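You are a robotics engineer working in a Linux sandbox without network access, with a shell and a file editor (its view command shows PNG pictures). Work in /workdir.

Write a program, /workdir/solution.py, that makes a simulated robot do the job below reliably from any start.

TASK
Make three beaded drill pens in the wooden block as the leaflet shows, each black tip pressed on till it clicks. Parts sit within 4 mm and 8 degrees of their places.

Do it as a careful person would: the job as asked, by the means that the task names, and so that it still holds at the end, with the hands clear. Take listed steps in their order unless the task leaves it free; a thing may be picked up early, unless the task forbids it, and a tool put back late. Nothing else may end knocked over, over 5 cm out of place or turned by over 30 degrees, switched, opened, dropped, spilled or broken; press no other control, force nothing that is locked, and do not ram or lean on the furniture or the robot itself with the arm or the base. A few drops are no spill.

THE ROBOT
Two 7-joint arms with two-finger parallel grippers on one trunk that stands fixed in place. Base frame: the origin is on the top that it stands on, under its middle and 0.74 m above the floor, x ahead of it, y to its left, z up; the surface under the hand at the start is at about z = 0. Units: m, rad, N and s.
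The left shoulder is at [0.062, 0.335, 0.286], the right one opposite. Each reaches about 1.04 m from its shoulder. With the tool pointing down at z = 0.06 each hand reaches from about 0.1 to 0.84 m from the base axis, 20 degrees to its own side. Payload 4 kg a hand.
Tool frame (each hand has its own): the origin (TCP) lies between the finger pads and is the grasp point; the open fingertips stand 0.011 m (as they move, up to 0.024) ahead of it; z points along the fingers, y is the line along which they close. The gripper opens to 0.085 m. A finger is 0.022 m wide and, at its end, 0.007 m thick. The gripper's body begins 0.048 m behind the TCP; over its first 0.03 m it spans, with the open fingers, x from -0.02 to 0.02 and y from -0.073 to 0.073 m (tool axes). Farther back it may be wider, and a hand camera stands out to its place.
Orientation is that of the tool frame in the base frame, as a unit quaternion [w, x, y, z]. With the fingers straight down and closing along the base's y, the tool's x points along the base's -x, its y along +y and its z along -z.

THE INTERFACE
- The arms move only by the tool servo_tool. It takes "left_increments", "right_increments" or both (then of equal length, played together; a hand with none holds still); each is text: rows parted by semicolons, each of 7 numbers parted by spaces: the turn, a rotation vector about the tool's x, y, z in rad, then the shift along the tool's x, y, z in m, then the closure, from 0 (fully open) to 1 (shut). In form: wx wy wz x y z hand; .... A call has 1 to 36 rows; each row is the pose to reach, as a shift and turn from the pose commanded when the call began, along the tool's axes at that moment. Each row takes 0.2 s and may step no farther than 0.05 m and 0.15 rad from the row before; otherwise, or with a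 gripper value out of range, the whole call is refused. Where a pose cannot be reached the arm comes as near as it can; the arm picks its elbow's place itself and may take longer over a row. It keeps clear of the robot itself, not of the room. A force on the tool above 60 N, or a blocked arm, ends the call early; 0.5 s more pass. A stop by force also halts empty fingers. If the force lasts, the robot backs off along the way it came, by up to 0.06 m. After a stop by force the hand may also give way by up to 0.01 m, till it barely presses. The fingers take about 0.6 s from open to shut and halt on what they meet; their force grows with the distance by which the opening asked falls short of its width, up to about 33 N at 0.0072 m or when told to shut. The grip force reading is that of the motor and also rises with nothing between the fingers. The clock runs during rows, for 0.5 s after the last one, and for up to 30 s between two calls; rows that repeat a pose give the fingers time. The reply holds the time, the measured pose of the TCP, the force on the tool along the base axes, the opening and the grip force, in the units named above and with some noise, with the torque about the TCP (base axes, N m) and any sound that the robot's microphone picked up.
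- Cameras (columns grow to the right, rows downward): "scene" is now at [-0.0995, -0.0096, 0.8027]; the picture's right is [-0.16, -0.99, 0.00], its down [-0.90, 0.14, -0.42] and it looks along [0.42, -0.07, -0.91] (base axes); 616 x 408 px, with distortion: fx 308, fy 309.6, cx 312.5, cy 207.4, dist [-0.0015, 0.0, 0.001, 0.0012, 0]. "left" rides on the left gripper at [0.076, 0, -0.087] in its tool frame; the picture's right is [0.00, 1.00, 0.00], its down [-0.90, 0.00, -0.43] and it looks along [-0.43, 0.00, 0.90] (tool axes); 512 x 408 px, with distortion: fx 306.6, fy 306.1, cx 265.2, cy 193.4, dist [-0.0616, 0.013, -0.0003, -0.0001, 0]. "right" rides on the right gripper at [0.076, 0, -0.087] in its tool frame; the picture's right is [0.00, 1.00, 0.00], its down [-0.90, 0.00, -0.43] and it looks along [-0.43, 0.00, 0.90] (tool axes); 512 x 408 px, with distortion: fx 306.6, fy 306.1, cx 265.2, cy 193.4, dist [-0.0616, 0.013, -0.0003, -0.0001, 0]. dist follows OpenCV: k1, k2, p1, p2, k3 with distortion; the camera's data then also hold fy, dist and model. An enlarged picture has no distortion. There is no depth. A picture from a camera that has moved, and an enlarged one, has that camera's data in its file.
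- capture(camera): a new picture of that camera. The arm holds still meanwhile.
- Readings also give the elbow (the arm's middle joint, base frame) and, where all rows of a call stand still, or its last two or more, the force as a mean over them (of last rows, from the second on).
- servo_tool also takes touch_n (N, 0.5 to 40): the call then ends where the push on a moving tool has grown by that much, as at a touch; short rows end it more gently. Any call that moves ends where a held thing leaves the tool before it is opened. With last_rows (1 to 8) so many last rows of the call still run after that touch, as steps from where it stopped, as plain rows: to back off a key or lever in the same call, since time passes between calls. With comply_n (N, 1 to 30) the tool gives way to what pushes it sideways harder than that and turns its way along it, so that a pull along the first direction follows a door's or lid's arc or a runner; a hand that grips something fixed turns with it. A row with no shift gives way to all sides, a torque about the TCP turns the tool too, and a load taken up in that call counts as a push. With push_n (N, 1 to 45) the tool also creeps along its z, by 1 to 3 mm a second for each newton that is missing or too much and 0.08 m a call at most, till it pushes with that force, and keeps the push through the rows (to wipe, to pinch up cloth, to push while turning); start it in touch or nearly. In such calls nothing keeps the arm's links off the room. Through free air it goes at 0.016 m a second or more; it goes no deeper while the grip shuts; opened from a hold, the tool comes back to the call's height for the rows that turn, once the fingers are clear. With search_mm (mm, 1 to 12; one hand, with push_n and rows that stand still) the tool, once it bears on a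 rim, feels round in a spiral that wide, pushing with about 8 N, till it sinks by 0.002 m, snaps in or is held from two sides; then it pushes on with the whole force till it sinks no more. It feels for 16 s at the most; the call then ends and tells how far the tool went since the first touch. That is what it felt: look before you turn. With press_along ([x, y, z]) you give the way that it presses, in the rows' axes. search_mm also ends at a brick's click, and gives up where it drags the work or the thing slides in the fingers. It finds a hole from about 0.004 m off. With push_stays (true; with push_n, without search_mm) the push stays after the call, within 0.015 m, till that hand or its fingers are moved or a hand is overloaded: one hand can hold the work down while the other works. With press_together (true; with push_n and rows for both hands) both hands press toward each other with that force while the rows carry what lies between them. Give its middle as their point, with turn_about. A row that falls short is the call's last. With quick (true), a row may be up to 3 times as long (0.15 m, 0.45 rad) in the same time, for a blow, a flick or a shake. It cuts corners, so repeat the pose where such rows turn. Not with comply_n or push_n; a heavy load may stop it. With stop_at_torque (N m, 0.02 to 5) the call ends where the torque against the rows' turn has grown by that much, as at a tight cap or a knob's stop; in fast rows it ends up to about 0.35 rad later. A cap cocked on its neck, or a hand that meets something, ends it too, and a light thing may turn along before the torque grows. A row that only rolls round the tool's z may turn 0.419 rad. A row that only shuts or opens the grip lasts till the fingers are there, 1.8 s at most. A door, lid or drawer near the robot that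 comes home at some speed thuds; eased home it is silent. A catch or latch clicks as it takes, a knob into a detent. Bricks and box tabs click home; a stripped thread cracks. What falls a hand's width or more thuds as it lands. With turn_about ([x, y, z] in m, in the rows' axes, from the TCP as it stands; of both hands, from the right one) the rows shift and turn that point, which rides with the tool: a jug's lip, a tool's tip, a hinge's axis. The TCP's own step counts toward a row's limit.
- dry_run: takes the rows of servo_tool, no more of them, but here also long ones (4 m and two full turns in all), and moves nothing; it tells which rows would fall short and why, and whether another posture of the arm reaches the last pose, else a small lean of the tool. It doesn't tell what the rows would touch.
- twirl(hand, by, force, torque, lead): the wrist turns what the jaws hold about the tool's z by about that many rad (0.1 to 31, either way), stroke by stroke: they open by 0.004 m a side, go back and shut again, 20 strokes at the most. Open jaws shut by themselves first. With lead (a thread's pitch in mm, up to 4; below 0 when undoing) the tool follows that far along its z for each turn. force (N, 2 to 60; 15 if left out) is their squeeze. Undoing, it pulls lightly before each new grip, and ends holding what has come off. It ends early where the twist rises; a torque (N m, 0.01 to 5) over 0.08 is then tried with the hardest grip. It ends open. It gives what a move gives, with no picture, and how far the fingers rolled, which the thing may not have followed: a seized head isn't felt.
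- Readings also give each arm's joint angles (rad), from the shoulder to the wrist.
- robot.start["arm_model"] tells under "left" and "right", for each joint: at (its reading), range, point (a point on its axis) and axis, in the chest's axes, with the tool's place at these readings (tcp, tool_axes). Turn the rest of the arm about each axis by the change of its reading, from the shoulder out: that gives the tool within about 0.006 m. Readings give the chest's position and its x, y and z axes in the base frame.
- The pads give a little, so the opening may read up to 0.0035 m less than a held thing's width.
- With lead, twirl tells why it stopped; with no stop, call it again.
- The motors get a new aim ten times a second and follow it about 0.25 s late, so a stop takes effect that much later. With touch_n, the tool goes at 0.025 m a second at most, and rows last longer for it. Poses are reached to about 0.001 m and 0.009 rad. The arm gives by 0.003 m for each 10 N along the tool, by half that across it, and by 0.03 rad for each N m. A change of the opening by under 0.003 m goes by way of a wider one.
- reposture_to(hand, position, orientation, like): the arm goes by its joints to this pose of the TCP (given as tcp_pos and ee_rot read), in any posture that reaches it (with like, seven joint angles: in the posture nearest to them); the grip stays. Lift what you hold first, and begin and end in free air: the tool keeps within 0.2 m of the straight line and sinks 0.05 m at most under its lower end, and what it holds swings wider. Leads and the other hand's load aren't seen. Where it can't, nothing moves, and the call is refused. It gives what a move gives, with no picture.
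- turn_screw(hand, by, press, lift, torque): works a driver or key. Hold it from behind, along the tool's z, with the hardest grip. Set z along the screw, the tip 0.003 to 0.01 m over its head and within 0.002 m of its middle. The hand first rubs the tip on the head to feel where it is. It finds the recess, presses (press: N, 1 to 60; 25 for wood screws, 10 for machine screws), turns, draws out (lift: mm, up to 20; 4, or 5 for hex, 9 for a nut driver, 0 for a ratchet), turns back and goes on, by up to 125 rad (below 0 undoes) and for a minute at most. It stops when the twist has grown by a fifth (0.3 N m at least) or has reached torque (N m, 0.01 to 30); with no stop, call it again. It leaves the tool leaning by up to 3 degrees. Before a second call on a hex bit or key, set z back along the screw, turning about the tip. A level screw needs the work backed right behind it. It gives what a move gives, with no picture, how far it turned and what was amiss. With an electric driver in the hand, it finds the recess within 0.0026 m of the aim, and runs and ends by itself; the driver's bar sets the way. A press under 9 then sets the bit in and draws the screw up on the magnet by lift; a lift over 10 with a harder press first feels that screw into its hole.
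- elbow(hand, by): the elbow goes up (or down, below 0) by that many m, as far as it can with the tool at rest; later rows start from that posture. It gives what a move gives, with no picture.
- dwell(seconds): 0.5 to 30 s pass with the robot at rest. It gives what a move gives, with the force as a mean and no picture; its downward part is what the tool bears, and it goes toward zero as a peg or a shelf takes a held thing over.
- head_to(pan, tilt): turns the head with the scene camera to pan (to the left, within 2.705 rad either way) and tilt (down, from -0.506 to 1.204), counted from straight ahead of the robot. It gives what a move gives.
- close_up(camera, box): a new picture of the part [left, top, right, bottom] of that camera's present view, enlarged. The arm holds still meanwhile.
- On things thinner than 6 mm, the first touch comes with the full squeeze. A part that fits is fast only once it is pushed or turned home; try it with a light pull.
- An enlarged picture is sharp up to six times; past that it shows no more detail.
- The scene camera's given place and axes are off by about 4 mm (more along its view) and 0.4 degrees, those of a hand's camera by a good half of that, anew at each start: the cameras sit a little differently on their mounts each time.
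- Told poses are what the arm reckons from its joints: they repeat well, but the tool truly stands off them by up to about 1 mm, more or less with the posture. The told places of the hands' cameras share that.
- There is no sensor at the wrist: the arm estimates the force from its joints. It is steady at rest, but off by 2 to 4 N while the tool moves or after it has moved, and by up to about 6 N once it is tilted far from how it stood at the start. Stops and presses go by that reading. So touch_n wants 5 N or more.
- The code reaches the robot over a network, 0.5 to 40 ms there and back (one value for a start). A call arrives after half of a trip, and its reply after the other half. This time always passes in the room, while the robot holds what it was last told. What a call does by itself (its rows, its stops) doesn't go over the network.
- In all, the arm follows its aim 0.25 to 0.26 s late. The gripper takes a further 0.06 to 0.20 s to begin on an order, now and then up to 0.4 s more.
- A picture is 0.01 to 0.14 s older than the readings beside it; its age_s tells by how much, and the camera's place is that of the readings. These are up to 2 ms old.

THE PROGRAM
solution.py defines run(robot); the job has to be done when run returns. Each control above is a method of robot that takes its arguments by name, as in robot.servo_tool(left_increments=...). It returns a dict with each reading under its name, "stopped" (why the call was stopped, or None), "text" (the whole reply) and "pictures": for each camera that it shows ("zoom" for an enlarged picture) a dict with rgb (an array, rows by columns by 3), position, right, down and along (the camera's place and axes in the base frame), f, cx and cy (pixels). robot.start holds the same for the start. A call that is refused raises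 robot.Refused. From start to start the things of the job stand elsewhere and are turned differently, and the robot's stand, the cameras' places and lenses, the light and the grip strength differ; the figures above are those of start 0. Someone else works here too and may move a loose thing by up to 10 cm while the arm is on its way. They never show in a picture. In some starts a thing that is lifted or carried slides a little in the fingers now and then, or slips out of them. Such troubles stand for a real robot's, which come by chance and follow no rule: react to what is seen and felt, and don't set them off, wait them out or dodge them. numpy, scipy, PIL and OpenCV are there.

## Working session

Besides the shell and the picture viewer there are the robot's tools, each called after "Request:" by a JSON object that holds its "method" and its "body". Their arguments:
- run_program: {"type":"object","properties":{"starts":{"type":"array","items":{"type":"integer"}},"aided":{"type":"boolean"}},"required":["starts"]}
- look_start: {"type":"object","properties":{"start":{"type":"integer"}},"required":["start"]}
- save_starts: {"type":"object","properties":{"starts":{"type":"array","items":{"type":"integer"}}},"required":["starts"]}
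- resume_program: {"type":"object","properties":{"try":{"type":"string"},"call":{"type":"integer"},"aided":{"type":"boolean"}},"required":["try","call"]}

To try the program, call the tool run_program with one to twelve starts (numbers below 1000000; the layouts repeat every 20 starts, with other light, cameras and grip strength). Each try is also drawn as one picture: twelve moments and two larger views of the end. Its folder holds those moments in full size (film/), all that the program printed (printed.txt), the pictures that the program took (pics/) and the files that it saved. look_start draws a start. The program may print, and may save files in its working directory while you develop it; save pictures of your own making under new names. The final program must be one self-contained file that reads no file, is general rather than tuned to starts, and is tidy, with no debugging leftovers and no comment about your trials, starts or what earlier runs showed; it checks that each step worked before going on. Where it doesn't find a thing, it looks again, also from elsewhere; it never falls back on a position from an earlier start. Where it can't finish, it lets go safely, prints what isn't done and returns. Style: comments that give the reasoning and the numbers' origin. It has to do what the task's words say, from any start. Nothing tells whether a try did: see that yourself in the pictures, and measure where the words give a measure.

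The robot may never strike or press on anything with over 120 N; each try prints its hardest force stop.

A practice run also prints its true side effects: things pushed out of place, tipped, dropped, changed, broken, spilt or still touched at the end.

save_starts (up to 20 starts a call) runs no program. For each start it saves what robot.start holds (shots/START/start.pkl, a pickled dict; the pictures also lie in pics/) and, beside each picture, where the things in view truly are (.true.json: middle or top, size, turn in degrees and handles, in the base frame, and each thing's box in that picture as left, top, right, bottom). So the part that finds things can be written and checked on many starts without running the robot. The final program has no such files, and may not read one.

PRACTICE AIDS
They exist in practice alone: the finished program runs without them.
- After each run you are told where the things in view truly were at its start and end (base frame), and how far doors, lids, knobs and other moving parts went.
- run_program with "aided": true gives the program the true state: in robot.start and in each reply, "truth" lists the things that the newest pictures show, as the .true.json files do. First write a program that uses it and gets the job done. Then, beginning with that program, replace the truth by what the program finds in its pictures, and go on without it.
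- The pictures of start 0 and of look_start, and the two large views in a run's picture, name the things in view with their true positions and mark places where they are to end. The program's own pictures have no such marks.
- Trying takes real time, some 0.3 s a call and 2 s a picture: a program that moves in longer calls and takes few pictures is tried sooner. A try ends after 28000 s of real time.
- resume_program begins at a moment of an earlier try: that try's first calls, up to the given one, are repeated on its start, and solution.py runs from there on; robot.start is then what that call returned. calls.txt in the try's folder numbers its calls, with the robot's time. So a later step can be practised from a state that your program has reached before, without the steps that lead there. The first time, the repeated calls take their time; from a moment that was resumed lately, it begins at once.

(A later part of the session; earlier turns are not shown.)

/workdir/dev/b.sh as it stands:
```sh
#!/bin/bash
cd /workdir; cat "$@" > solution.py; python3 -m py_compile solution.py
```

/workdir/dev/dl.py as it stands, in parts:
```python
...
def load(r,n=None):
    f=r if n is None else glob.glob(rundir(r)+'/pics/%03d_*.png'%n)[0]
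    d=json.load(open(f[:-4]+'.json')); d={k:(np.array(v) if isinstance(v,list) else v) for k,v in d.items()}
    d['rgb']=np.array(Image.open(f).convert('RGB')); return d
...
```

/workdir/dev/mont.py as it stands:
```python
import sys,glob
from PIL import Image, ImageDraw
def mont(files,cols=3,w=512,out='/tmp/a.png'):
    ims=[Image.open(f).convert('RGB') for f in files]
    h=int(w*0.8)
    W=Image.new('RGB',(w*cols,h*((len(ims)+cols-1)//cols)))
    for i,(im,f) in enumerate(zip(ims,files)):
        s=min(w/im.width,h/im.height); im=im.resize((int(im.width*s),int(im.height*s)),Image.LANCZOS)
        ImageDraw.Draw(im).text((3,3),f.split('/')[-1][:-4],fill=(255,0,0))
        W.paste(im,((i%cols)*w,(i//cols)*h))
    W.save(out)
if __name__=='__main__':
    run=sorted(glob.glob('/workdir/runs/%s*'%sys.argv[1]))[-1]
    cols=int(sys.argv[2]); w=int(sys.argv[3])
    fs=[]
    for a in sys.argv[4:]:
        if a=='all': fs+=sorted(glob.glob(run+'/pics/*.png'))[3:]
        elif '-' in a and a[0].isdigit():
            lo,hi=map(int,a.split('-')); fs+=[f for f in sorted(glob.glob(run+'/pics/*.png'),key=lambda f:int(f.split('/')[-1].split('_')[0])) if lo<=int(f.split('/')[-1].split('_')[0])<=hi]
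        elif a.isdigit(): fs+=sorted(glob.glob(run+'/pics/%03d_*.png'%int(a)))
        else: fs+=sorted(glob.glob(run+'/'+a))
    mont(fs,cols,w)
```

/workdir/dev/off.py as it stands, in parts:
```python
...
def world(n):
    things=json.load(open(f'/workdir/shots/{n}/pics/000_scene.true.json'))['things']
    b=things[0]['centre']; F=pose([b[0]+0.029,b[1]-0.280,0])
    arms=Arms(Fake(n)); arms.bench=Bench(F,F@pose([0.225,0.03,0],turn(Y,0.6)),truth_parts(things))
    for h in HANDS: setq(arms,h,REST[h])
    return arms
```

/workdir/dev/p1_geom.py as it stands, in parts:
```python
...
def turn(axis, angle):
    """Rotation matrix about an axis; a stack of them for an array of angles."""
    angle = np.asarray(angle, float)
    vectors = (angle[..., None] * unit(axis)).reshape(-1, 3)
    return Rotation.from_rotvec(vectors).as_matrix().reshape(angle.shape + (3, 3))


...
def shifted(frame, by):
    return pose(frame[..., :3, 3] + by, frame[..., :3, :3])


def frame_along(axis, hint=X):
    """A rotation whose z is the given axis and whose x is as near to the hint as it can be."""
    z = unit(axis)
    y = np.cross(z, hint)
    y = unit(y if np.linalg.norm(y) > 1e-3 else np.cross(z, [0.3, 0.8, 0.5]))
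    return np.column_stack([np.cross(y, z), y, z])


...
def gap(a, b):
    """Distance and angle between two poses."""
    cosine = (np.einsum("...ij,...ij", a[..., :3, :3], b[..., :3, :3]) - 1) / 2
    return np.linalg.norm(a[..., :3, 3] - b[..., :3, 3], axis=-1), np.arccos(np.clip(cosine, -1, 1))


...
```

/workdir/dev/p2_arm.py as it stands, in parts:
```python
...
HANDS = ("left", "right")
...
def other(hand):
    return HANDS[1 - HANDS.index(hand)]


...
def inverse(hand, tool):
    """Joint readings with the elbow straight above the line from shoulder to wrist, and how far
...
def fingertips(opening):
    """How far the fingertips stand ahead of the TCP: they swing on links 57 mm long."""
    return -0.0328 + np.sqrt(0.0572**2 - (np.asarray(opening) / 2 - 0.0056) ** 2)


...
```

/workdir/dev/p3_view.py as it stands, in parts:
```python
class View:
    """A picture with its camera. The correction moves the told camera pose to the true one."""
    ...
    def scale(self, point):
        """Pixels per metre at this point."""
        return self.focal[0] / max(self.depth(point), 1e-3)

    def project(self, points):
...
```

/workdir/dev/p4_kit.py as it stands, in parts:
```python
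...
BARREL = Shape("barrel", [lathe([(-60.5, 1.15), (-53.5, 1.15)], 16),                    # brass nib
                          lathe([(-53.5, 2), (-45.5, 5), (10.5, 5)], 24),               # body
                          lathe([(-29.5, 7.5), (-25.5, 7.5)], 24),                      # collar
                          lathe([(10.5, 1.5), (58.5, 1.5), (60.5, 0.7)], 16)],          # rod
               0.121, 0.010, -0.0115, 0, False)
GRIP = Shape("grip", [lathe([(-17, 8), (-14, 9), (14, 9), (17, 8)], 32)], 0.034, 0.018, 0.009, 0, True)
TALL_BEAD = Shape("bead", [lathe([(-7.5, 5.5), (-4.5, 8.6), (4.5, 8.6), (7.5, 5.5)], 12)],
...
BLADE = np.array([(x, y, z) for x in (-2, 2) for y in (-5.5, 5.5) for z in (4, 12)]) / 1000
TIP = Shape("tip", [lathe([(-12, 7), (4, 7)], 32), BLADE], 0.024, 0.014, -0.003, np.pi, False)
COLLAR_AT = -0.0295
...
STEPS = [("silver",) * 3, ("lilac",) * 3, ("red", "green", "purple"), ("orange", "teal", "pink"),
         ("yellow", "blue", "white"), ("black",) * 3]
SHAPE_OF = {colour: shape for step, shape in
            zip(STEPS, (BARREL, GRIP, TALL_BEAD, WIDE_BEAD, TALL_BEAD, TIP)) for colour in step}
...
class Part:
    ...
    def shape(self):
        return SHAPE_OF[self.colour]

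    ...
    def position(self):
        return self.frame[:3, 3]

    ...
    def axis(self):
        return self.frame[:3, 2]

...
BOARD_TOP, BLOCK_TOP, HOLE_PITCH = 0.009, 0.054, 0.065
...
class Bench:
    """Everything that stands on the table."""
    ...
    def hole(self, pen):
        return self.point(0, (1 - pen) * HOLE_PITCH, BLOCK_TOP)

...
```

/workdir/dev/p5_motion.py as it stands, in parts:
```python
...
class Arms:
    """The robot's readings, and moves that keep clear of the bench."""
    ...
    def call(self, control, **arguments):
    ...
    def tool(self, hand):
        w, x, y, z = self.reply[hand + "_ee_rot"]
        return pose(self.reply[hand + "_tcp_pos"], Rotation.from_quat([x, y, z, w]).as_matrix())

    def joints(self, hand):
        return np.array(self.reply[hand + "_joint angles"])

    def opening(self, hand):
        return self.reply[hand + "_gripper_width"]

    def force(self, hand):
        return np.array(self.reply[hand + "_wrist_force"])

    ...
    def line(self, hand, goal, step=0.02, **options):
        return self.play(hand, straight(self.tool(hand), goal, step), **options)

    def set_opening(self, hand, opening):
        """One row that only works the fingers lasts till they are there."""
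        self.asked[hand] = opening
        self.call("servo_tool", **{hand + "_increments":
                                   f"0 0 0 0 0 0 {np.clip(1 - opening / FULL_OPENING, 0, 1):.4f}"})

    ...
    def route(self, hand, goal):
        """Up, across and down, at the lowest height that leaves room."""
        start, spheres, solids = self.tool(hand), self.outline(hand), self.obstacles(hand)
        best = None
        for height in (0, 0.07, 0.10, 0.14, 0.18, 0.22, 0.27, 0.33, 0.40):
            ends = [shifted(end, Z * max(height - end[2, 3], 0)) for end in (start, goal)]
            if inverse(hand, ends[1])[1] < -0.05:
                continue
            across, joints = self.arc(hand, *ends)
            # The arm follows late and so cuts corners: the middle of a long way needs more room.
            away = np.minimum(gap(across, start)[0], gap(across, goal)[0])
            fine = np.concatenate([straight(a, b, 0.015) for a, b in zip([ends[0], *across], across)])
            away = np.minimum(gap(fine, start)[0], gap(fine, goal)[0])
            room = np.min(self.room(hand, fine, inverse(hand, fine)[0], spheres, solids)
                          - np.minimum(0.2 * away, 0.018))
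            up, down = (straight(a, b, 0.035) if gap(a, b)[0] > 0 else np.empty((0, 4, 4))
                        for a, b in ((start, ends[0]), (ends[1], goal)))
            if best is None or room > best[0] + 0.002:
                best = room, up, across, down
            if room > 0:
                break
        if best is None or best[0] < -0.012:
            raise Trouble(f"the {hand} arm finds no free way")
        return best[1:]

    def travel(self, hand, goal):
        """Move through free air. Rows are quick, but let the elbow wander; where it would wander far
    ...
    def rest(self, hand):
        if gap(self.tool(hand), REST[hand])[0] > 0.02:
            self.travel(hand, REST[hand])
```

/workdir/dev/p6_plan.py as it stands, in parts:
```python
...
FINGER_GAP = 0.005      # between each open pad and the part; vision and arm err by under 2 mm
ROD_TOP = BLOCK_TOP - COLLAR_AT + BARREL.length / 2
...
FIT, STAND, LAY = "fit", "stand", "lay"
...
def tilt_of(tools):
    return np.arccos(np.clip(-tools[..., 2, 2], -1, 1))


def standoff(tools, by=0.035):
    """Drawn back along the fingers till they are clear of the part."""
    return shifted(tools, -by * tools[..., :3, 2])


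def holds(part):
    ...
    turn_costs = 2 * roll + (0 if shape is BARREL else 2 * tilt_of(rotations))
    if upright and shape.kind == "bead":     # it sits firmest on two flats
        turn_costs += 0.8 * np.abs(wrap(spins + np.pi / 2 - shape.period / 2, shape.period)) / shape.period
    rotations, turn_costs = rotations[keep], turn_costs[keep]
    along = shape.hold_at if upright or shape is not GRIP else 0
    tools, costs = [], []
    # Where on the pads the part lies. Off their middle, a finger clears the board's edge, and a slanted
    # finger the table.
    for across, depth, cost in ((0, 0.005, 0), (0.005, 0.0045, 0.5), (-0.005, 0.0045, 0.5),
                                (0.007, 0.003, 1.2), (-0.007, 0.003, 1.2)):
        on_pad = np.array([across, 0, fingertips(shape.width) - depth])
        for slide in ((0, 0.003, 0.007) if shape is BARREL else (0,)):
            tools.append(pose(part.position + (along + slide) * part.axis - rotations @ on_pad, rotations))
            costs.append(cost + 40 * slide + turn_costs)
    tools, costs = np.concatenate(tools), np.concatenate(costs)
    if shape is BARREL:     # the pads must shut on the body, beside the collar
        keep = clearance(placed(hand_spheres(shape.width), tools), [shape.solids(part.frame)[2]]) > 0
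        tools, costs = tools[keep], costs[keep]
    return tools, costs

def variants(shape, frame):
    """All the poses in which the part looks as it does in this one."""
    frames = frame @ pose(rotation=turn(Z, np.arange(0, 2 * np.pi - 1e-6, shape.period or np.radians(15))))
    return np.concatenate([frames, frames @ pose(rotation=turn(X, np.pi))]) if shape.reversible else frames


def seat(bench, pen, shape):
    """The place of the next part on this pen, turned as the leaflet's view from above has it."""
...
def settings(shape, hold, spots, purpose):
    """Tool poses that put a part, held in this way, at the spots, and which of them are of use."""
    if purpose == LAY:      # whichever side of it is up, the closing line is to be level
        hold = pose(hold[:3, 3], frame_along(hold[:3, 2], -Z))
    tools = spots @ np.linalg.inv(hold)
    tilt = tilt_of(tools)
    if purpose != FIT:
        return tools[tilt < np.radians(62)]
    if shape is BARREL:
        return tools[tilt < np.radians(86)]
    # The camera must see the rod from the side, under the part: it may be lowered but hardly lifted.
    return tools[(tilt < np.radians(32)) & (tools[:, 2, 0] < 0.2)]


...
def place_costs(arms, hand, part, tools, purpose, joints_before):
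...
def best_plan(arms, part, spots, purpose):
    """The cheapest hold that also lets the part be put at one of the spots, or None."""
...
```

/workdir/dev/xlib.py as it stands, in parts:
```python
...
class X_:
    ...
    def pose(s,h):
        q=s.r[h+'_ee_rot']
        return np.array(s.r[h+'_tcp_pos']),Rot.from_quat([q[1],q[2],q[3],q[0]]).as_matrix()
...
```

View /workdir/start0/pics/000_scene.png

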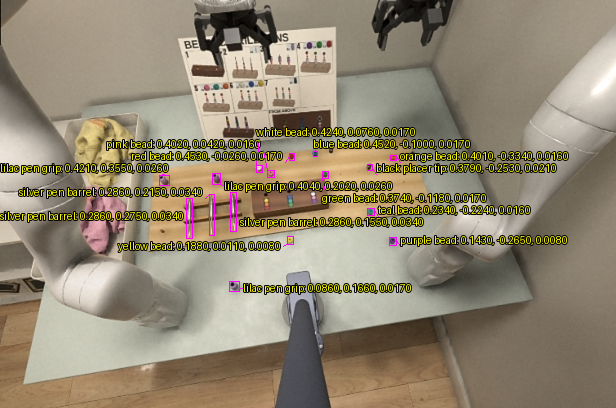

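```bash
cd /workdir && cat dev/xlib.py dev/e3.py; ls runs runs/*; python3 -c "
import json
t=json.load(open('shots/0/pics/000_scene.true.json'))
for k in t: 
    if k!='things': print(k,t[k])
for x in t['things']: print(x)
"
```

```text
import time
import numpy as np
import cv2
from scipy.spatial.transform import Rotation as Rot
np.set_printoptions(precision=4, suppress=True, linewidth=160)
DOWN = np.diag([-1.0, 1.0, -1.0])
def unit(v):
    v=np.asarray(v,float); return v/np.linalg.norm(v)
def rotv(v): return Rot.from_rotvec(v).as_matrix()
def logm(R): return Rot.from_matrix(R).as_rotvec()
def rz(a): return rotv([0,0,a])
def ry(a): return rotv([0,a,0])
def rx(a): return rotv([a,0,0])
def ori(yaw,tilt=0):
    # yaw: azimuth of the camera side; tilt>0 camera goes up
    return rz(np.radians(yaw)+np.pi)@DOWN@ry(np.radians(tilt))
class X_:
    def __init__(s,robot):
        s.robot=robot; s.r=robot.start; s.cl={'left':0,'right':0}
        s.cmd={h:s.pose(h) for h in s.cl}
    def pose(s,h):
        q=s.r[h+'_ee_rot']
        return np.array(s.r[h+'_tcp_pos']),Rot.from_quat([q[1],q[2],q[3],q[0]]).as_matrix()
    def call(s,name,**k):
        t=time.time(); r=getattr(s.robot,name)(**k); s.dt=time.time()-t
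        if 'left_tcp_pos' in r: s.r=r
        return r
    def state(s,h,tag=''):
        r=s.r; p,R=s.pose(h)
        print(tag,h,'t',r['clock'],'real %.1f'%s.dt,'p',p,'err',(p-s.cmd[h][0])*1000,logm(R@s.cmd[h][1].T)*1000,'q',r[h+'_joint angles'],'elb',r[h+'_elbow'],'F',r[h+'_wrist_force'],'w',r[h+'_gripper_width'],r[h+'_grip_force'],r['stopped'])
    def move(s,h,p,R=None,cl=None,step=0.04,astep=0.13,hold=0,turn=None,**k):
        p0,R0=s.cmd[h]; p=np.array(p,float)
        if R is None: R=R0
        if cl is not None: s.cl[h]=cl
        w=logm(R@R0.T) if turn is None else np.array(turn)
        n=max(1,int(np.ceil(max(np.linalg.norm(p-p0)/step,np.linalg.norm(w)/astep))))
        poses=[(p0+(p-p0)*i/n,rotv(w*i/n)@R0) for i in range(1,n+1)]+[(p,R)]*hold
        while poses:
            ch,poses=poses[:20],poses[20:]
            a,A=s.cmd[h]
            rows=';'.join(' '.join('%.5f'%x for x in [*logm(A.T@B),*(A.T@(b-a)),s.cl[h]]) for b,B in ch)
            r=s.call('servo_tool',**{h+'_increments':rows},**k)
            s.cmd[h]=ch[-1]
            if r['stopped']:
                print('STOPPED',r['stopped']); s.cmd[h]=s.pose(h); break
        return r
    def cap(s,cam):
        return s.call('capture',camera=cam)['pictures'][cam]
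    def zoom(s,cam,P,z=6,pic=None):
        if pic is None: pic=s.cap(cam)
        d=np.array(P)-pic['position']
        x,y=d@pic['right']/(d@pic['along']),d@pic['down']/(d@pic['along'])
        u,v=pic['cx']+pic['f']*x,pic['cy']+pic['f']*y
        H,W=pic['rgb'].shape[:2]
        u=np.clip(u,W/2/z,W-W/2/z); v=np.clip(v,H/2/z,H-H/2/z)
        return s.call('close_up',camera=cam,box=[int(u-W/2/z),int(v-H/2/z),int(u+W/2/z),int(v+H/2/z)])['pictures']['zoom']
def look_pose(P,yaw,tilt,dist):
    R=ori(yaw,tilt)
    along=R@unit([-0.43,0,0.903])
    return np.array(P)-along*dist-R@np.array([0.076,0,-0.087]),R
SG={'left':np.array([-1,1,1,1,1,1,1.]),'right':np.array([1,1,-1,1,-1,1,-1.])}
LIM=np.array([3.054,2.199,3.054,2.53,3.054,2.042,3.054])
def wrap(a): return (a+np.pi)%(2*np.pi)-np.pi
def ik_all(h,p,R,sw=np.radians(np.arange(-60,61,5))):
    S=np.array([0.06,0.33 if h=='left' else -0.33,0.2857]); L1,L2=0.4208,0.3143
    W=np.array(p)-0.3095*R[:,2]; d=np.linalg.norm(W-S); n=(W-S)/d
    c=(d*d-L1*L1-L2*L2)/(2*L1*L2)
    if abs(c)>1: return []
    a4=np.arccos(c); x=(d*d+L1*L1-L2*L2)/(2*d); r=np.sqrt(L1*L1-x*x)
    up=unit(np.array([0,0,1])-n*n[2]); side=np.cross(up,n); out=[]
    for s in sw:
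        E=S+n*x+r*(up*np.cos(s)+side*np.sin(s)); u=(E-S)/L1
        for b in (1,-1):
            a1=np.arctan2(b*u[1],b*u[0]); a2=b*np.arccos(u[2]); A=rz(a1)@ry(a2)
            f=A.T@(W-E); a3=np.arctan2(f[1],f[0]); A=A@rz(a3)@ry(a4)
            M=A.T@R@rz(np.pi)
            for e in (1,-1):
                q=np.array([a1,a2,a3,a4,np.arctan2(e*M[1,2],e*M[0,2]),e*np.arccos(np.clip(M[2,2],-1,1)),np.arctan2(e*M[2,1],-e*M[2,0])])*SG[h]
                m=np.min(LIM-abs(q))
                if m>0.03: out.append((abs(s)+3*max(0,0.3-m)+(e<0)*0.5+0.2*abs(q[2])+0.2*abs(q[0]),q))
    out.sort(key=lambda t:t[0]); return [q for _,q in out]
def jump(s,h,p,R):
    qs=ik_all(h,p,R)
    if not qs: print('no ik',p); return
    q=qs[0]; x=Rot.from_matrix(R).as_quat(); q0=np.array(s.r[h+'_joint angles']); t0=s.r['clock']
    try: s.call('reposture_to',hand=h,position=[float(v) for v in p],orientation=[float(x[i]) for i in (3,0,1,2)],like=[float(v) for v in q])
    except s.robot.Refused as e: print('REFUSED',e); return
    s.cmd[h]=(np.array(p),R)
    print('jump',h,'dq max %.2f'%abs(q-q0).max(),'dt %.1f'%(s.r['clock']-t0),'real %.1f'%s.dt,'q-like',(s.r[h+'_joint angles']-q).round(2),'q',q.round(2),'err',((s.pose(h)[0]-p)*1000).round(1),(logm(s.pose(h)[1]@R.T)*1000).round(1),s.r['stopped'])
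X_.jump=jump
Rotation=Rot
def tp(x,h):
    p,R=x.pose(h); return pose(p,R)
def rows(base,path,cl=0):
    rel=np.linalg.inv(base)@path
    return ';'.join(' '.join('%.5f'%v for v in [*Rotation.from_matrix(T[:3,:3]).as_rotvec(),*T[:3,3],cl]) for T in rel)
def jpath(h,A,B):
    qa,_=inverse(h,A); qb,s=inverse(h,B)
    n=2
    while True:
        P=forward(h,qa+np.linspace(0,1,n)[:,None]*(qb-qa))[2]
        d,a=gap(P[1:],P[:-1])
        if d.max()<0.047 and a.max()<0.14: return P[1:],qb,s
        n+=1
def go(x,h,B):
    P,qb,s=jpath(h,tp(x,h),B); t0=x.r['clock']
    for i in range(0,len(P),20):
        x.call('servo_tool',**{h+'_increments':rows(tp(x,h),P[i:i+20])})
    e=forward(h,qb)[0]; d,a=gap(tp(x,h),B)
    print(h[0],B[:3,3].round(2),'n',len(P),'dt %.1f'%(x.r['clock']-t0),'spare %.2f'%s,'err %.1f %.0f'%(d*1000,a*1000),'dq',(x.r[h+'_joint angles']-qb).round(2),'de',((x.r[h+'_elbow']-e)*1000).round(0),x.r['stopped'])
def run(robot):
    x=X_(robot)
    for h,y in (('right',-0.35),('left',0.3)):
        B=pose([0.40,y,0.35],tool_rotation(0 if h=='left' else 1.57)); q=inverse(h,B)[0]; qq=Rotation.from_matrix(B[:3,:3]).as_quat()
        x.call('reposture_to',hand=h,position=B[:3,3].tolist(),orientation=qq[[3,0,1,2]].tolist(),like=q.tolist())
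    rng=np.random.default_rng(0)
    for h,sg in (('left',1),('right',-1)):
        for k in range(14):
            while True:
                B=pose([rng.uniform(0.2,0.47),sg*rng.uniform(-0.1,0.38),rng.uniform(0.15,0.3)],tool_rotation(rng.uniform(-3.14,3.14),rng.choice([0,0,0.5,-0.5])))
                if inverse(h,B)[1]>0: break
            go(x,h,B)
        go(x,h,pose([0.40,sg*0.35,0.35],tool_rotation(0)))
    go(x,'left',pose([0.22,0.1,0.2],tool_rotation(0,-0.3))); x.cap('left')
    go(x,'left',pose([0.25,0.0,0.25],tool_rotation(0,-0.7))); x.cap('left')
    go(x,'left',pose([0.35,0.22,0.12],tool_rotation(-1.57,-0.4))); x.cap('left')
    go(x,'left',pose([0.40,0.35,0.35],tool_rotation(0)))
    for h,name,P in (('left','trunk',[(x_,0,0.03) for x_ in (0.2,0.16,0.14,0.12,0.1,0.09,0.08,0.07,0.06)]),
                     ('left','trunkside',[(0.02,y_,0.03) for y_ in (-0.2,-0.17,-0.15,-0.13,-0.11,-0.09)]),
                     ('left','obase',[(x_,-0.28,0.03) for x_ in (0.3,0.25,0.22,0.2,0.18,0.16,0.14,0.12)]),
                     ('left','own',[(x_,0.33,0.03) for x_ in (0.4,0.35,0.33,0.32,0.31,0.30,0.29,0.28)])):
        path=np.array([pose(p,tool_rotation(0)) for p in P])
        path=np.concatenate([[shifted(path[0],[0.1,0,0.2])],path])
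        t=time.time(); print(name,robot.dry_run(**{h+'_increments':rows(tp(x,h),path)})['text'],time.time()-t)
runs:
002_start1
003_start0
004_start0
005_start0
006_start0

runs/002_start1:
pics

runs/003_start0:
calls.txt
film
film.png
pics
printed.txt
solution.py

runs/004_start0:
calls.txt
film
film.png
pics
printed.txt
solution.py

runs/005_start0:
calls.txt
film
film.png
pics
printed.txt
solution.py

runs/006_start0:
calls.txt
film
film.png
pics
printed.txt
solution.py
time_s 0.0
{'name': 'silver pen barrel', 'centre': [0.286, 0.275, 0.034], 'size': [0.015, 0.015, 0.121], 'yaw': 90.0, 'tilt': 90, 'foot_top_z': [0.025, 0.042], 'box': [186, 198, 192, 238]}
{'name': 'lilac pen grip', 'centre': [0.086, 0.166, 0.017], 'size': [0.018, 0.018, 0.034], 'yaw': -54.0, 'tilt': 0, 'foot_top_z': [0.0, 0.034], 'box': [229, 281, 239, 291]}
{'name': 'red bead', 'centre': [0.453, -0.026, 0.017], 'size': [0.017, 0.017, 0.015], 'yaw': -158.0, 'tilt': 0, 'foot_top_z': [0.009, 0.024], 'box': [289, 153, 294, 160]}
{'name': 'orange bead', 'centre': [0.401, -0.334, 0.016], 'size': [0.019, 0.019, 0.013], 'yaw': 102.0, 'tilt': 0, 'foot_top_z': [0.009, 0.022], 'box': [390, 155, 396, 160]}
{'name': 'yellow bead', 'centre': [0.188, 0.011, 0.008], 'size': [0.017, 0.017, 0.015], 'yaw': -10.0, 'tilt': 0, 'foot_top_z': [0.0, 0.015], 'box': [287, 236, 293, 244]}
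{'name': 'silver pen barrel', 'centre': [0.286, 0.215, 0.034], 'size': [0.015, 0.015, 0.121], 'yaw': 90.0, 'tilt': 90, 'foot_top_z': [0.025, 0.042], 'box': [209, 194, 214, 235]}
{'name': 'lilac pen grip', 'centre': [0.404, 0.202, 0.026], 'size': [0.018, 0.018, 0.034], 'yaw': 116.0, 'tilt': 0, 'foot_top_z': [0.009, 0.043], 'box': [212, 173, 220, 184]}
{'name': 'green bead', 'centre': [0.374, -0.118, 0.017], 'size': [0.017, 0.017, 0.015], 'yaw': -35.0, 'tilt': 0, 'foot_top_z': [0.009, 0.024], 'box': [322, 171, 328, 178]}
{'name': 'teal bead', 'centre': [0.234, -0.224, 0.016], 'size': [0.019, 0.019, 0.013], 'yaw': 14.0, 'tilt': 0, 'foot_top_z': [0.009, 0.022], 'box': [367, 208, 374, 215]}
{'name': 'blue bead', 'centre': [0.452, -0.1, 0.017], 'size': [0.017, 0.017, 0.015], 'yaw': -24.0, 'tilt': 0, 'foot_top_z': [0.009, 0.024], 'box': [313, 151, 317, 156]}
{'name': 'silver pen barrel', 'centre': [0.286, 0.155, 0.034], 'size': [0.015, 0.015, 0.121], 'yaw': 90.0, 'tilt': 90, 'foot_top_z': [0.025, 0.042], 'box': [230, 192, 236, 231]}
{'name': 'lilac pen grip', 'centre': [0.421, 0.355, 0.026], 'size': [0.018, 0.018, 0.034], 'yaw': 168.0, 'tilt': 0, 'foot_top_z': [0.009, 0.043], 'box': [159, 175, 169, 185]}
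{'name': 'purple bead', 'centre': [0.143, -0.265, 0.008], 'size': [0.017, 0.017, 0.015], 'yaw': -125.0, 'tilt': 0, 'foot_top_z': [0.0, 0.015], 'box': [389, 237, 396, 245]}
{'name': 'pink bead', 'centre': [0.402, 0.042, 0.016], 'size': [0.019, 0.019, 0.013], 'yaw': -179.0, 'tilt': 0, 'foot_top_z': [0.009, 0.022], 'box': [267, 170, 274, 177]}
{'name': 'white bead', 'centre': [0.424, 0.076, 0.017], 'size': [0.017, 0.017, 0.015], 'yaw': 164.0, 'tilt': 0, 'foot_top_z': [0.009, 0.024], 'box': [256, 165, 262, 172]}
{'name': 'black placer tip', 'centre': [0.379, -0.253, 0.021], 'size': [0.014, 0.014, 0.024], 'yaw': -96.0, 'tilt': 0, 'foot_top_z': [0.009, 0.033], 'box': [367, 164, 372, 170]}
```

```bash
cd /workdir && python3 - <<'E'
import re
s=open('dev/p5_motion.py').read()
s=s.replace("            away = np.minimum(gap(across, start)[0], gap(across, goal)[0])\n","")
open('dev/p5_motion.py','w').write(s)
s=open('dev/p6_plan.py').read()
s=s.replace("(tilt < np.radians(32)) & (tools[:, 2, 0] < 0.2)","(tilt < np.radians(51)) & (tools[:, 2, 0] < 0.2)")
open('dev/p6_plan.py','w').write(s)
E
cat > /tmp/t.py <<'E'
exec(open('/workdir/dev/off.py').read())
import sys
for n in (map(int,sys.argv[1:]) if len(sys.argv)>1 else range(20)):
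    arms=world(n); b=arms.bench; t0=time.time(); out=[]
    for step in STEPS:
        for pen in (2,1,0):
            c=step[pen]; sh=SHAPE_OF[c]; ps=[p for p in b.loose if p.colour==c]
            if ps:
                p=min(ps,key=lambda p:p.position[1]); pl=best_plan(arms,p,variants(sh,seat(b,pen,sh)),'fit')
                if pl is None: out.append(f'NO {c} {(p.position*1000).round()} {p.axis[2]:.1f}')
                elif sh is BARREL or tilt_of(pl.pick)>0.01:
                    W=settings(sh,np.linalg.inv(pl.pick)@p.frame,pl.spots,FIT); T=W[np.argmin(place_costs(arms,pl.hand,p,W,FIT,inverse(pl.hand,pl.pick)[0]))]
                    out.append(f'{c[:3]} {pl.hand[0]} t{np.degrees(tilt_of(pl.pick)):.0f}/{np.degrees(tilt_of(T)):.0f}'+(f' r{np.degrees(np.arcsin(pl.pick[2,1])):.0f} c{np.sign(T[2,0]):.0f} az{np.degrees(np.arctan2(-T[1,2],-T[0,2])):.0f}' if sh is BARREL else ''))
                b.loose.remove(p)
            b.pens[pen].append(Part(c,seat(b,pen,sh)))
    print(n,'%.0fs'%(time.time()-t0),'; '.join(out),flush=True)
E
timeout 560 python3 /tmp/t.py
```

```text
0 12s sil r t45/45 r0 c-1 az-43; sil r t25/65 r0 c-1 az152; sil r t27/65 r-10 c-1 az157; pur l t15/15
1 10s sil r t30/60 r0 c-1 az-13; sil r t40/50 r0 c-1 az-28; sil r t31/60 r-10 c-1 az-23; NO lilac [371. 363.  17.] 0.7; pin l t15/15; whi l t15/15; blu r t15/15; yel r t15/15
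2 10s sil r t5/85 r0 c1 az-88; NO silver [236. 365.  34.] -0.0; NO silver [236. 425.  34.] -0.0; lil l t15/15; lil l t15/15; pin r t15/15; bla l t15/15
3 10s sil r t25/65 r0 c-1 az-28; sil r t45/45 r0 c-1 az-13; sil r t25/65 r0 c-1 az152; NO lilac [468. 362.  14.] 0.5; NO purple [ 203. -136.    8.] 0.0; pin r t15/15
4 10s sil r t20/70 r0 c-1 az152; sil r t36/60 r20 c1 az-18; sil r t38/65 r30 c1 az-28; NO purple [ 192. -137.    8.] 0.0; tea r t15/15; yel r t15/15
5 12s sil r t45/45 r0 c-1 az-43; sil r t25/65 r0 c-1 az-28; sil r t27/65 r-10 c-1 az157; NO teal [ 207. -234.    9.] 0.5; ora r t15/15; blu l t46/45; yel r t15/15
6 11s sil r t5/85 r0 c1 az-88; NO silver [236. 365.  34.] -0.0; NO silver [236. 425.  34.] -0.0; pin l t15/15; bla l t15/15
7 10s sil r t55/35 r0 c1 az-43; sil r t31/60 r-10 c-1 az-23; sil r t32/65 r-20 c-1 az-33; lil r t15/15; red r t15/15
8 10s sil r t45/45 r0 c-1 az-43; sil r t25/65 r0 c-1 az-28; sil r t27/65 r-10 c-1 az157; NO lilac [495. 110.   8.] 0.0; lil r t15/15; pur r t15/15
9 9s sil r t45/45 r0 c-1 az-43; sil r t25/65 r0 c-1 az-28; sil r t27/65 r-10 c-1 az157; NO lilac [336. 412.  16.] 0.6; pur r t15/15
10 9s sil r t45/45 r0 c-1 az-43; sil r t25/65 r0 c-1 az-28; sil r t27/65 r-10 c-1 az157; red l t30/30; pin r t15/15; yel r t15/15
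11 13s sil r t30/60 r0 c-1 az-28; sil r t31/60 r-10 c-1 az-23; sil r t32/65 r-20 c-1 az-33; lil r t15/15; pin r t15/15; yel l t15/15
12 11s NO silver [286. 305.  34.] -0.0; sil r t38/65 r30 c1 az-28; NO silver [286. 425.  34.] -0.0; lil l t15/15; NO lilac [459. 562.  14.] 0.4; pur r t15/15; red r t15/15; NO teal [200. -23.   9.] 0.0; ora r t15/15
13 9s sil r t20/70 r0 c-1 az152; sil r t36/60 r20 c1 az-18; sil r t38/65 r30 c1 az-28; NO lilac [421. 513.  17.] 0.7; pur l t15/15; NO blue [175.  52.   8.] 0.0
14 10s sil r t20/70 r0 c-1 az152; sil r t36/60 r20 c1 az-18; sil r t38/65 r30 c1 az-28; pin r t15/15; whi r t15/15
15 11s NO silver [237. 304.  34.] -0.0; NO silver [237. 364.  34.] -0.0; NO silver [237. 424.  34.] -0.0; pur r t15/15; pin r t15/15; tea r t15/15; yel l t15/15
16 9s sil r t45/45 r0 c-1 az-43; sil r t31/60 r-10 c-1 az-23; sil r t27/65 r-10 c-1 az157; gre r t15/15; ora r t15/15
17 7s sil r t45/45 r0 c-1 az-43; sil r t25/65 r0 c-1 az-28; sil r t27/65 r-10 c-1 az157; lil r t15/15; NO lilac [396. 412.  14.] 0.4; pin r t30/30; tea l t15/15; whi r t15/15; blu r t15/15; yel r t15/15; bla l t15/15
18 11s sil r t27/65 r-10 c-1 az-38; sil r t32/65 r-20 c-1 az-33; NO silver [237. 374.  34.] -0.0; lil l t15/15; lil l t15/15; red r t15/15; blu l t15/15; bla r t15/15
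19 11s sil r t27/65 r-10 c-1 az-38; sil r t36/60 r20 c1 az-18; sil r t38/65 r30 c1 az-28; lil l t15/15; bla l t15/15
```

```bash
cd /workdir && python3 - <<'E'
s=open('dev/p6_plan.py').read()
s=s.replace("""    for across, depth, cost in ((0, 0.005, 0), (0.005, 0.0045, 0.5), (-0.005, 0.0045, 0.5),
                                (0.007, 0.003, 1.2), (-0.007, 0.003, 1.2)):
        on_pad = np.array([across, 0, fingertips(shape.width) - depth])
""","""    depth = 0.005 if shape is BARREL else 0.003
    for across, cost in ((0, 0), (0.005, 0.8), (-0.005, 0.8), (0.0075, 1.6), (-0.0075, 1.6)):
        on_pad = np.array([across, 0, fingertips(shape.width) - depth])
""")
open('dev/p6_plan.py','w').write(s)
s=open('dev/p4_kit.py').read()
s=s.replace("0.034, 0.018, 0.009, 0, True)","0.034, 0.018, 0.006, 0, True)").replace("0.024, 0.014, -0.003, np.pi, False)","0.024, 0.014, -0.005, np.pi, False)")
open('dev/p4_kit.py','w').write(s)
E
cat > dev/e4.py <<'E'

import time, pickle
np.set_printoptions(precision=4, suppress=True, linewidth=160)
def truth_parts(things):
    out=[]
    for t in things:
        c=t['name'].split()[0]
        if c not in SHAPE_OF: continue
        if c=='silver': R=frame_along(-X) if t['tilt']>45 else np.eye(3)
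        else: R=turn(Z,np.radians(t['yaw']))
        out.append(Part(c,pose(t['centre'],R)))
    return out
def things(r):
    t=r['truth']
    return t['things'] if isinstance(t,dict) else t
def st(a,h,tag):
    r=a.reply; print('  ',tag,'t %.1f'%r['clock'],'p',(a.tool(h)[:3,3]*1000).round(1),'F',a.force(h),'T',r[h+'_ft_torque'],'w',r[h+'_gripper_width'],r[h+'_grip_force'],r['stopped'], [l for l in r['text'].split('\n') if 'sound' in l.lower() or 'click' in l.lower()])
LOG=[]
def zoom(a,h,P,size,tag,part=None):
    r=a.call('capture',camera=h); v=View(r['pictures'][h]); u=v.project(P); half=max(v.scale(P)*size/2,408/12)
    hw=half*512/408
    u=np.clip(u,[hw,half],v.size-[hw,half])
    r=a.call('close_up',camera=h,box=[int(u[0]-hw),int(u[1]-half),int(u[0]+hw),int(u[1]+half)])
    LOG.append(dict(tag=tag,hand=h,tool=a.tool(h),wide=v.__dict__,zoom=r['pictures']['zoom'],truth=things(r),opening=a.opening(h),hold=a.hold,P=P))
    return r
def run(robot):
    a=Arms(robot)
    print(robot.start.keys()); print(robot.start['truth'])
    T=things(robot.start); b=[t for t in T if 'silver' in t['name']][0]['centre']; F=pose([b[0]+0.029,b[1]-0.280,0])
    a.bench=B=Bench(F,F@pose([0.215,0.05,0],turn(Y,0.6)),truth_parts(T))
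    for h in HANDS: a.rest(h)
    a.call('capture',camera='scene')
    for bx in ([320,130,420,200],[320,190,420,260],[220,130,320,200],[220,200,320,300],[130,130,230,200]):
        r=a.call('close_up',camera='scene',box=bx)
        for p in truth_parts(things(r)):
            if all(np.linalg.norm(p.position-q.position)>0.005 for q in B.loose): B.loose.append(p); print('extra',p.colour,p.position)
    try: job(a,B)
    finally: pickle.dump(LOG,open('log.pkl','wb'))
def job(a,B):
    for step in STEPS:
        for pen in (0,1,2):
            c=step[pen]; sh=SHAPE_OF[c]; ps=[p for p in B.loose if p.colour==c]
            if not ps: print('missing',c); continue
            p=min(ps,key=lambda p:p.position[1]); t0=time.time()
            pl=best_plan(a,p,variants(sh,seat(B,pen,sh)),FIT); h=pl.hand
            print(c,pen,h,'tilt %.0f'%np.degrees(tilt_of(pl.pick)),'plan %.1f'%(time.time()-t0),'t',a.reply['clock'])
            a.rest(other(h))
            a.asked[h]=sh.width+2*FINGER_GAP
            a.travel(h,standoff(pl.pick,0.045)); st(a,h,'standoff')
            r=zoom(a,h,p.position,0.13 if sh is BARREL else 0.05,c+' pre')
            print('  truth',[t for t in things(r) if c in t['name']])
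            a.line(h,pl.pick,0.012); st(a,h,'at')
            a.set_opening(h,sh.width-0.009); st(a,h,'shut')
            a.load=p; a.hold=np.linalg.inv(a.tool(h))@p.frame; B.loose.remove(p)
            a.line(h,shifted(a.tool(h),0.04*Z)); st(a,h,'lift')
            W=settings(sh,a.hold,pl.spots,FIT); G=W[np.argmin(place_costs(a,h,p,W,FIT,a.joints(h)))]
            top=BLOCK_TOP if sh is BARREL else ROD_TOP
            bottom=(G@a.hold)[2,3]-sh.length/2
            hover=shifted(G,Z*(top+0.02-bottom))
            a.travel(h,hover); a.line(h,hover); st(a,h,'hover')
            P=B.hole(pen)*[1,1,0]+Z*(top+0.02+(0.04 if sh is BARREL else 0))
            r=zoom(a,h,P,0.16 if sh is BARREL else 0.06,c+' hover')
            print('  truth',[t for t in things(r) if c in t['name'] or 'silver' in t['name']])
            zoom(a,h,B.hole(pen)*[1,1,0]+Z*top,0.02,c+' top')
            a.line(h,shifted(hover,-0.016*Z),0.008); st(a,h,'near')
            zoom(a,h,B.hole(pen)*[1,1,0]+Z*top,0.04,c+' near')
            s=a.line(h,shifted(G,-Z*(0.002 if sh is not TIP else 0.006)),0.005,touch_n=8); st(a,h,'down'); print('  left to go',(a.tool(h)[2,3]-G[2,3])*1000)
            if sh is TIP:
                for f in (15,25,35):
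                    s=a.line(h,shifted(a.tool(h),-Z*0.012),0.002,touch_n=f); st(a,h,'press %d'%f); print(a.reply['text'])
                    if 'click' in a.reply['text']: break
            r=zoom(a,h,(G@a.hold)[:3,3],0.07,c+' seated')
            a.set_opening(h,sh.width+0.008); a.load=None; st(a,h,'open')
            a.line(h,standoff(a.tool(h),0.04)); st(a,h,'back')
            r=zoom(a,h,(G@a.hold)[:3,3],0.16 if sh is BARREL else 0.07,c+' after')
            print('  truth',[t for t in things(r) if c in t['name'] or 'silver' in t['name']])
            p.frame=seat(B,pen,sh); B.pens[pen].append(p)
    for h in HANDS: a.rest(h)
E
dev/b.sh dev/p[0-6]*.py dev/e4.py; timeout 200 python3 /tmp/t.py 0 1
```

```text
0 14s sil r t25/65 r0 c-1 az-28; sil r t20/70 r0 c-1 az152; sil r t27/65 r-10 c-1 az157; pur l t15/15
1 11s sil r t25/65 r0 c-1 az-28; sil r t25/65 r0 c-1 az137; sil r t31/60 r-10 c-1 az-23; NO lilac [371. 363.  17.] 0.7; pin l t15/15; whi l t15/15; blu r t15/15; yel r t15/15
```

Request:
{"method": "run_program", "body": {"starts": [0], "aided": true}}

```text
start 0: the program crashed; ended at 45 s after 36 calls; force stops 0; side effects: bead pen1 is still touched; picture: runs/007_start0/film.png
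truly, at the start (base frame, m): silver pen barrel middle [0.286, 0.275, 0.034], turned 90.0 degrees; lilac pen grip middle [0.086, 0.166, 0.017], turned -54.0 degrees; red bead middle [0.453, -0.026, 0.017], turned -158.0 degrees; orange bead middle [0.401, -0.334, 0.016], turned 102.0 degrees; yellow bead middle [0.188, 0.011, 0.008], turned -10.0 degrees; silver pen barrel middle [0.286, 0.215, 0.034], turned 90.0 degrees; lilac pen grip middle [0.404, 0.202, 0.026], turned 116.0 degrees; green bead middle [0.374, -0.118, 0.017], turned -35.0 degrees; teal bead middle [0.234, -0.224, 0.016], turned 14.0 degrees; blue bead middle [0.452, -0.1, 0.017], turned -24.0 degrees; silver pen barrel middle [0.286, 0.155, 0.034], turned 90.0 degrees; lilac pen grip middle [0.421, 0.355, 0.026], turned 168.0 degrees; purple bead middle [0.143, -0.265, 0.008], turned -125.0 degrees; pink bead middle [0.402, 0.042, 0.016], turned -179.0 degrees; white bead middle [0.424, 0.076, 0.017], turned 164.0 degrees; black placer tip middle [0.379, -0.253, 0.021], turned -96.0 degrees
truly, at the end (base frame, m): silver pen barrel middle [0.286, 0.274, 0.034], turned 90.0 degrees; lilac pen grip middle [0.086, 0.166, 0.017], turned -54.0 degrees; red bead middle [0.453, -0.026, 0.017], turned -158.0 degrees; orange bead middle [0.401, -0.334, 0.016], turned 102.0 degrees; yellow bead middle [0.188, 0.011, 0.008], turned -10.0 degrees; silver pen barrel middle [0.286, 0.214, 0.074], turned 90.0 degrees; lilac pen grip middle [0.403, 0.202, 0.026], turned 116.0 degrees; green bead middle [0.374, -0.118, 0.017], turned -35.0 degrees; blue bead middle [0.452, -0.1, 0.017], turned -24.0 degrees; silver pen barrel middle [0.315, 0.06, 0.078], turned 37.0 degrees; lilac pen grip middle [0.42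, 0.355, 0.026], turned 168.0 degrees; purple bead middle [0.143, -0.265, 0.008], turned -125.0 degrees; pink bead middle [0.402, 0.042, 0.016], turned -179.0 degrees; white bead middle [0.424, 0.076, 0.017], turned 164.0 degrees; black placer tip middle [0.379, -0.253, 0.021], turned -96.0 degrees; black placer tip middle [0.456, -0.151, 0.021], turned -106.0 degrees
]}]
   near t 29.4 p [327.   48.4 118. ] F [ 1.5 -1.6  3.2] T [-0.07, 0.05, -0.01] w 0.01 33.2 None []
   down t 31.6 p [327.5  48.8  82. ] F [ 3.3 -1.   2.1] T [-0.05, 0.27, 0.08] w 0.01 32.9 None []
  left to go -1.4999999999999596
   open t 32.6 p [328.5  48.5  82. ] F [ 1.5 -0.3  1.5] T [-0.11, 0.08, -0.01] w 0.0177 0.1 None []
   back t 33.7 p [347.   30.9 113.1] F [0.9 0.8 1.8] T [-0.32, 0.02, 0.03] w 0.0177 0.1 None []
  truth [{'name': 'silver pen barrel', 'centre': [0.286, 0.275, 0.034], 'size': [0.015, 0.015, 0.121], 'yaw': 90.0, 'tilt': 90, 'foot_top_z': [0.025, 0.042]}, {'name': 'silver pen barrel', 'centre': [0.286, 0.215, 0.034], 'size': [0.015, 0.015, 0.121], 'yaw': 90.0, 'tilt': 90, 'foot_top_z': [0.025, 0.042]}, {'name': 'silver pen barrel', 'centre': [0.315, 0.06, 0.078], 'size': [0.015, 0.015, 0.121], 'yaw': 37.0, 'tilt': 0, 'foot_top_z': [0.017, 0.138]}]
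silver 1 right tilt 20 plan 1.3 t 33.7
   standoff t 41.6 p [274.9 215.6  94.3] F [ 3.4  0.  -0.7] T [0.18, 0.34, -0.06] w 0.0201 0.0 None []
  truth [{'name': 'silver pen barrel', 'centre': [0.286, 0.275, 0.034], 'size': [0.015, 0.015, 0.121], 'yaw': 90.0, 'tilt': 90, 'foot_top_z': [0.025, 0.042]}, {'name': 'silver pen barrel', 'centre': [0.286, 0.215, 0.034], 'size': [0.015, 0.015, 0.121], 'yaw': 90.0, 'tilt': 90, 'foot_top_z': [0.025, 0.042]}, {'name': 'silver pen barrel', 'centre': [0.315, 0.06, 0.078], 'size': [0.015, 0.015, 0.121], 'yaw': 37.0, 'tilt': 0, 'foot_top_z': [0.017, 0.138]}]
   at t 43.0 p [291.  214.1  52.1] F [ 4.4 -1.4  1.7] T [0.25, 0.3, 0.01] w 0.0201 0.0 None []
   shut t 44.2 p [290.7 214.8  52.5] F [3.  0.3 0.3] T [0.17, -0.02, 0.02] w 0.01 33.1 None []
   lift t 45.3 p [290.6 213.8  92.6] F [ 0.8 -1.6 -0.1] T [0.19, 0.07, -0.08] w 0.01 33.1 None []
Traceback (most recent call last):
  File "solution.py", line 746, in run
    try: job(a,B)
         ~~~^^^^^
  File "solution.py", line 769, in job
    a.travel(h,hover); a.line(h,hover); st(a,h,'hover')
    ~~~~~~~~^^^^^^^^^
  File "solution.py", line 550, in travel
    up, across, down = self.route(hand, goal)
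                       ~~~~~~~~~~^^^^^^^^^^^^
  File "solution.py", line 544, in route
    raise Trouble(f"the {hand} arm finds no free way")
<run_path>.Trouble: the right arm finds no free way
```

```bash
cd /workdir && cut -c1-200 runs/007_start0/printed.txt | grep -v truth | head -40; ls runs/007_start0 runs/007_start0/pics | grep -v json | tr '\n' ' '; python3 dev/mont.py 007 3 512 'pics/*zoom.png'
```

```text
dict_keys(['stopped', 'text', 'clock', 'left_tcp_pos', 'left_ee_rot', 'left_wrist_force', 'left_ft_torque', 'left_gripper_width', 'left_grip_force', 'left_joint angles', 'left_elbow', 'right_tcp_pos',
[{'name': 'silver pen barrel', 'centre': [0.286, 0.275, 0.034], 'size': [0.015, 0.015, 0.121], 'yaw': 90.0, 'tilt': 90, 'foot_top_z': [0.025, 0.042]}, {'name': 'lilac pen grip', 'centre': [0.086, 0.16
silver 0 right tilt 50 plan 0.9 t 10.4
   standoff t 17.9 p [251.3 154.6  79. ] F [ 3.5 -3.2 -1. ] T [0.51, -0.05, 0.2] w 0.0852 0.0 None []
   at t 19.8 p [286.  155.1  51. ] F [ 2.3 -3.2 -2.3] T [0.57, -0.28, 0.24] w 0.0204 0.1 None []
   shut t 20.9 p [286.  155.1  50.9] F [ 2.8 -2.7 -1.2] T [0.55, -0.09, 0.14] w 0.01 33.2 None []
   lift t 22.1 p [285.7 155.5  90.7] F [ 2.4 -2.4  0.6] T [0.46, 0.09, 0.13] w 0.01 32.5 None []
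   hover t 28.1 p [327.1  48.4 134.5] F [ 1.2 -0.9  0.2] T [-0.09, 0.1, 0.0] w 0.01 32.7 None []
   near t 29.4 p [327.   48.4 118. ] F [ 1.5 -1.6  3.2] T [-0.07, 0.05, -0.01] w 0.01 33.2 None []
   down t 31.6 p [327.5  48.8  82. ] F [ 3.3 -1.   2.1] T [-0.05, 0.27, 0.08] w 0.01 32.9 None []
  left to go -1.4999999999999596
   open t 32.6 p [328.5  48.5  82. ] F [ 1.5 -0.3  1.5] T [-0.11, 0.08, -0.01] w 0.0177 0.1 None []
   back t 33.7 p [347.   30.9 113.1] F [0.9 0.8 1.8] T [-0.32, 0.02, 0.03] w 0.0177 0.1 None []
silver 1 right tilt 20 plan 1.3 t 33.7
   standoff t 41.6 p [274.9 215.6  94.3] F [ 3.4  0.  -0.7] T [0.18, 0.34, -0.06] w 0.0201 0.0 None []
   at t 43.0 p [291.  214.1  52.1] F [ 4.4 -1.4  1.7] T [0.25, 0.3, 0.01] w 0.0201 0.0 None []
   shut t 44.2 p [290.7 214.8  52.5] F [3.  0.3 0.3] T [0.17, -0.02, 0.02] w 0.01 33.1 None []
   lift t 45.3 p [290.6 213.8  92.6] F [ 0.8 -1.6 -0.1] T [0.19, 0.07, -0.08] w 0.01 33.1 None []
Traceback (most recent call last):
  File "solution.py", line 746, in run
    try: job(a,B)
         ~~~^^^^^
  File "solution.py", line 769, in job
    a.travel(h,hover); a.line(h,hover); st(a,h,'hover')
    ~~~~~~~~^^^^^^^^^
  File "solution.py", line 550, in travel
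    up, across, down = self.route(hand, goal)
                       ~~~~~~~~~~^^^^^^^^^^^^
  File "solution.py", line 544, in route
    raise Trouble(f"the {hand} arm finds no free way")
<run_path>.Trouble: the right arm finds no free way
runs/007_start0: calls.txt film film.png log.pkl pics printed.txt solution.py  runs/007_start0/pics: 000_left.png 000_right.png 000_scene.png 005_scene.png 006_zoom.png 007_zoom.png 008_zoom.png 009_zoom.png 010_zoom.png 013_right.png 014_zoom.png 021_right.png 022_zoom.png 023_right.png 024_zoom.png 026_right.png 027_zoom.png 029_right.png 030_zoom.png 034_right.png 035_zoom.png 038_right.png 039_zoom.png 
```

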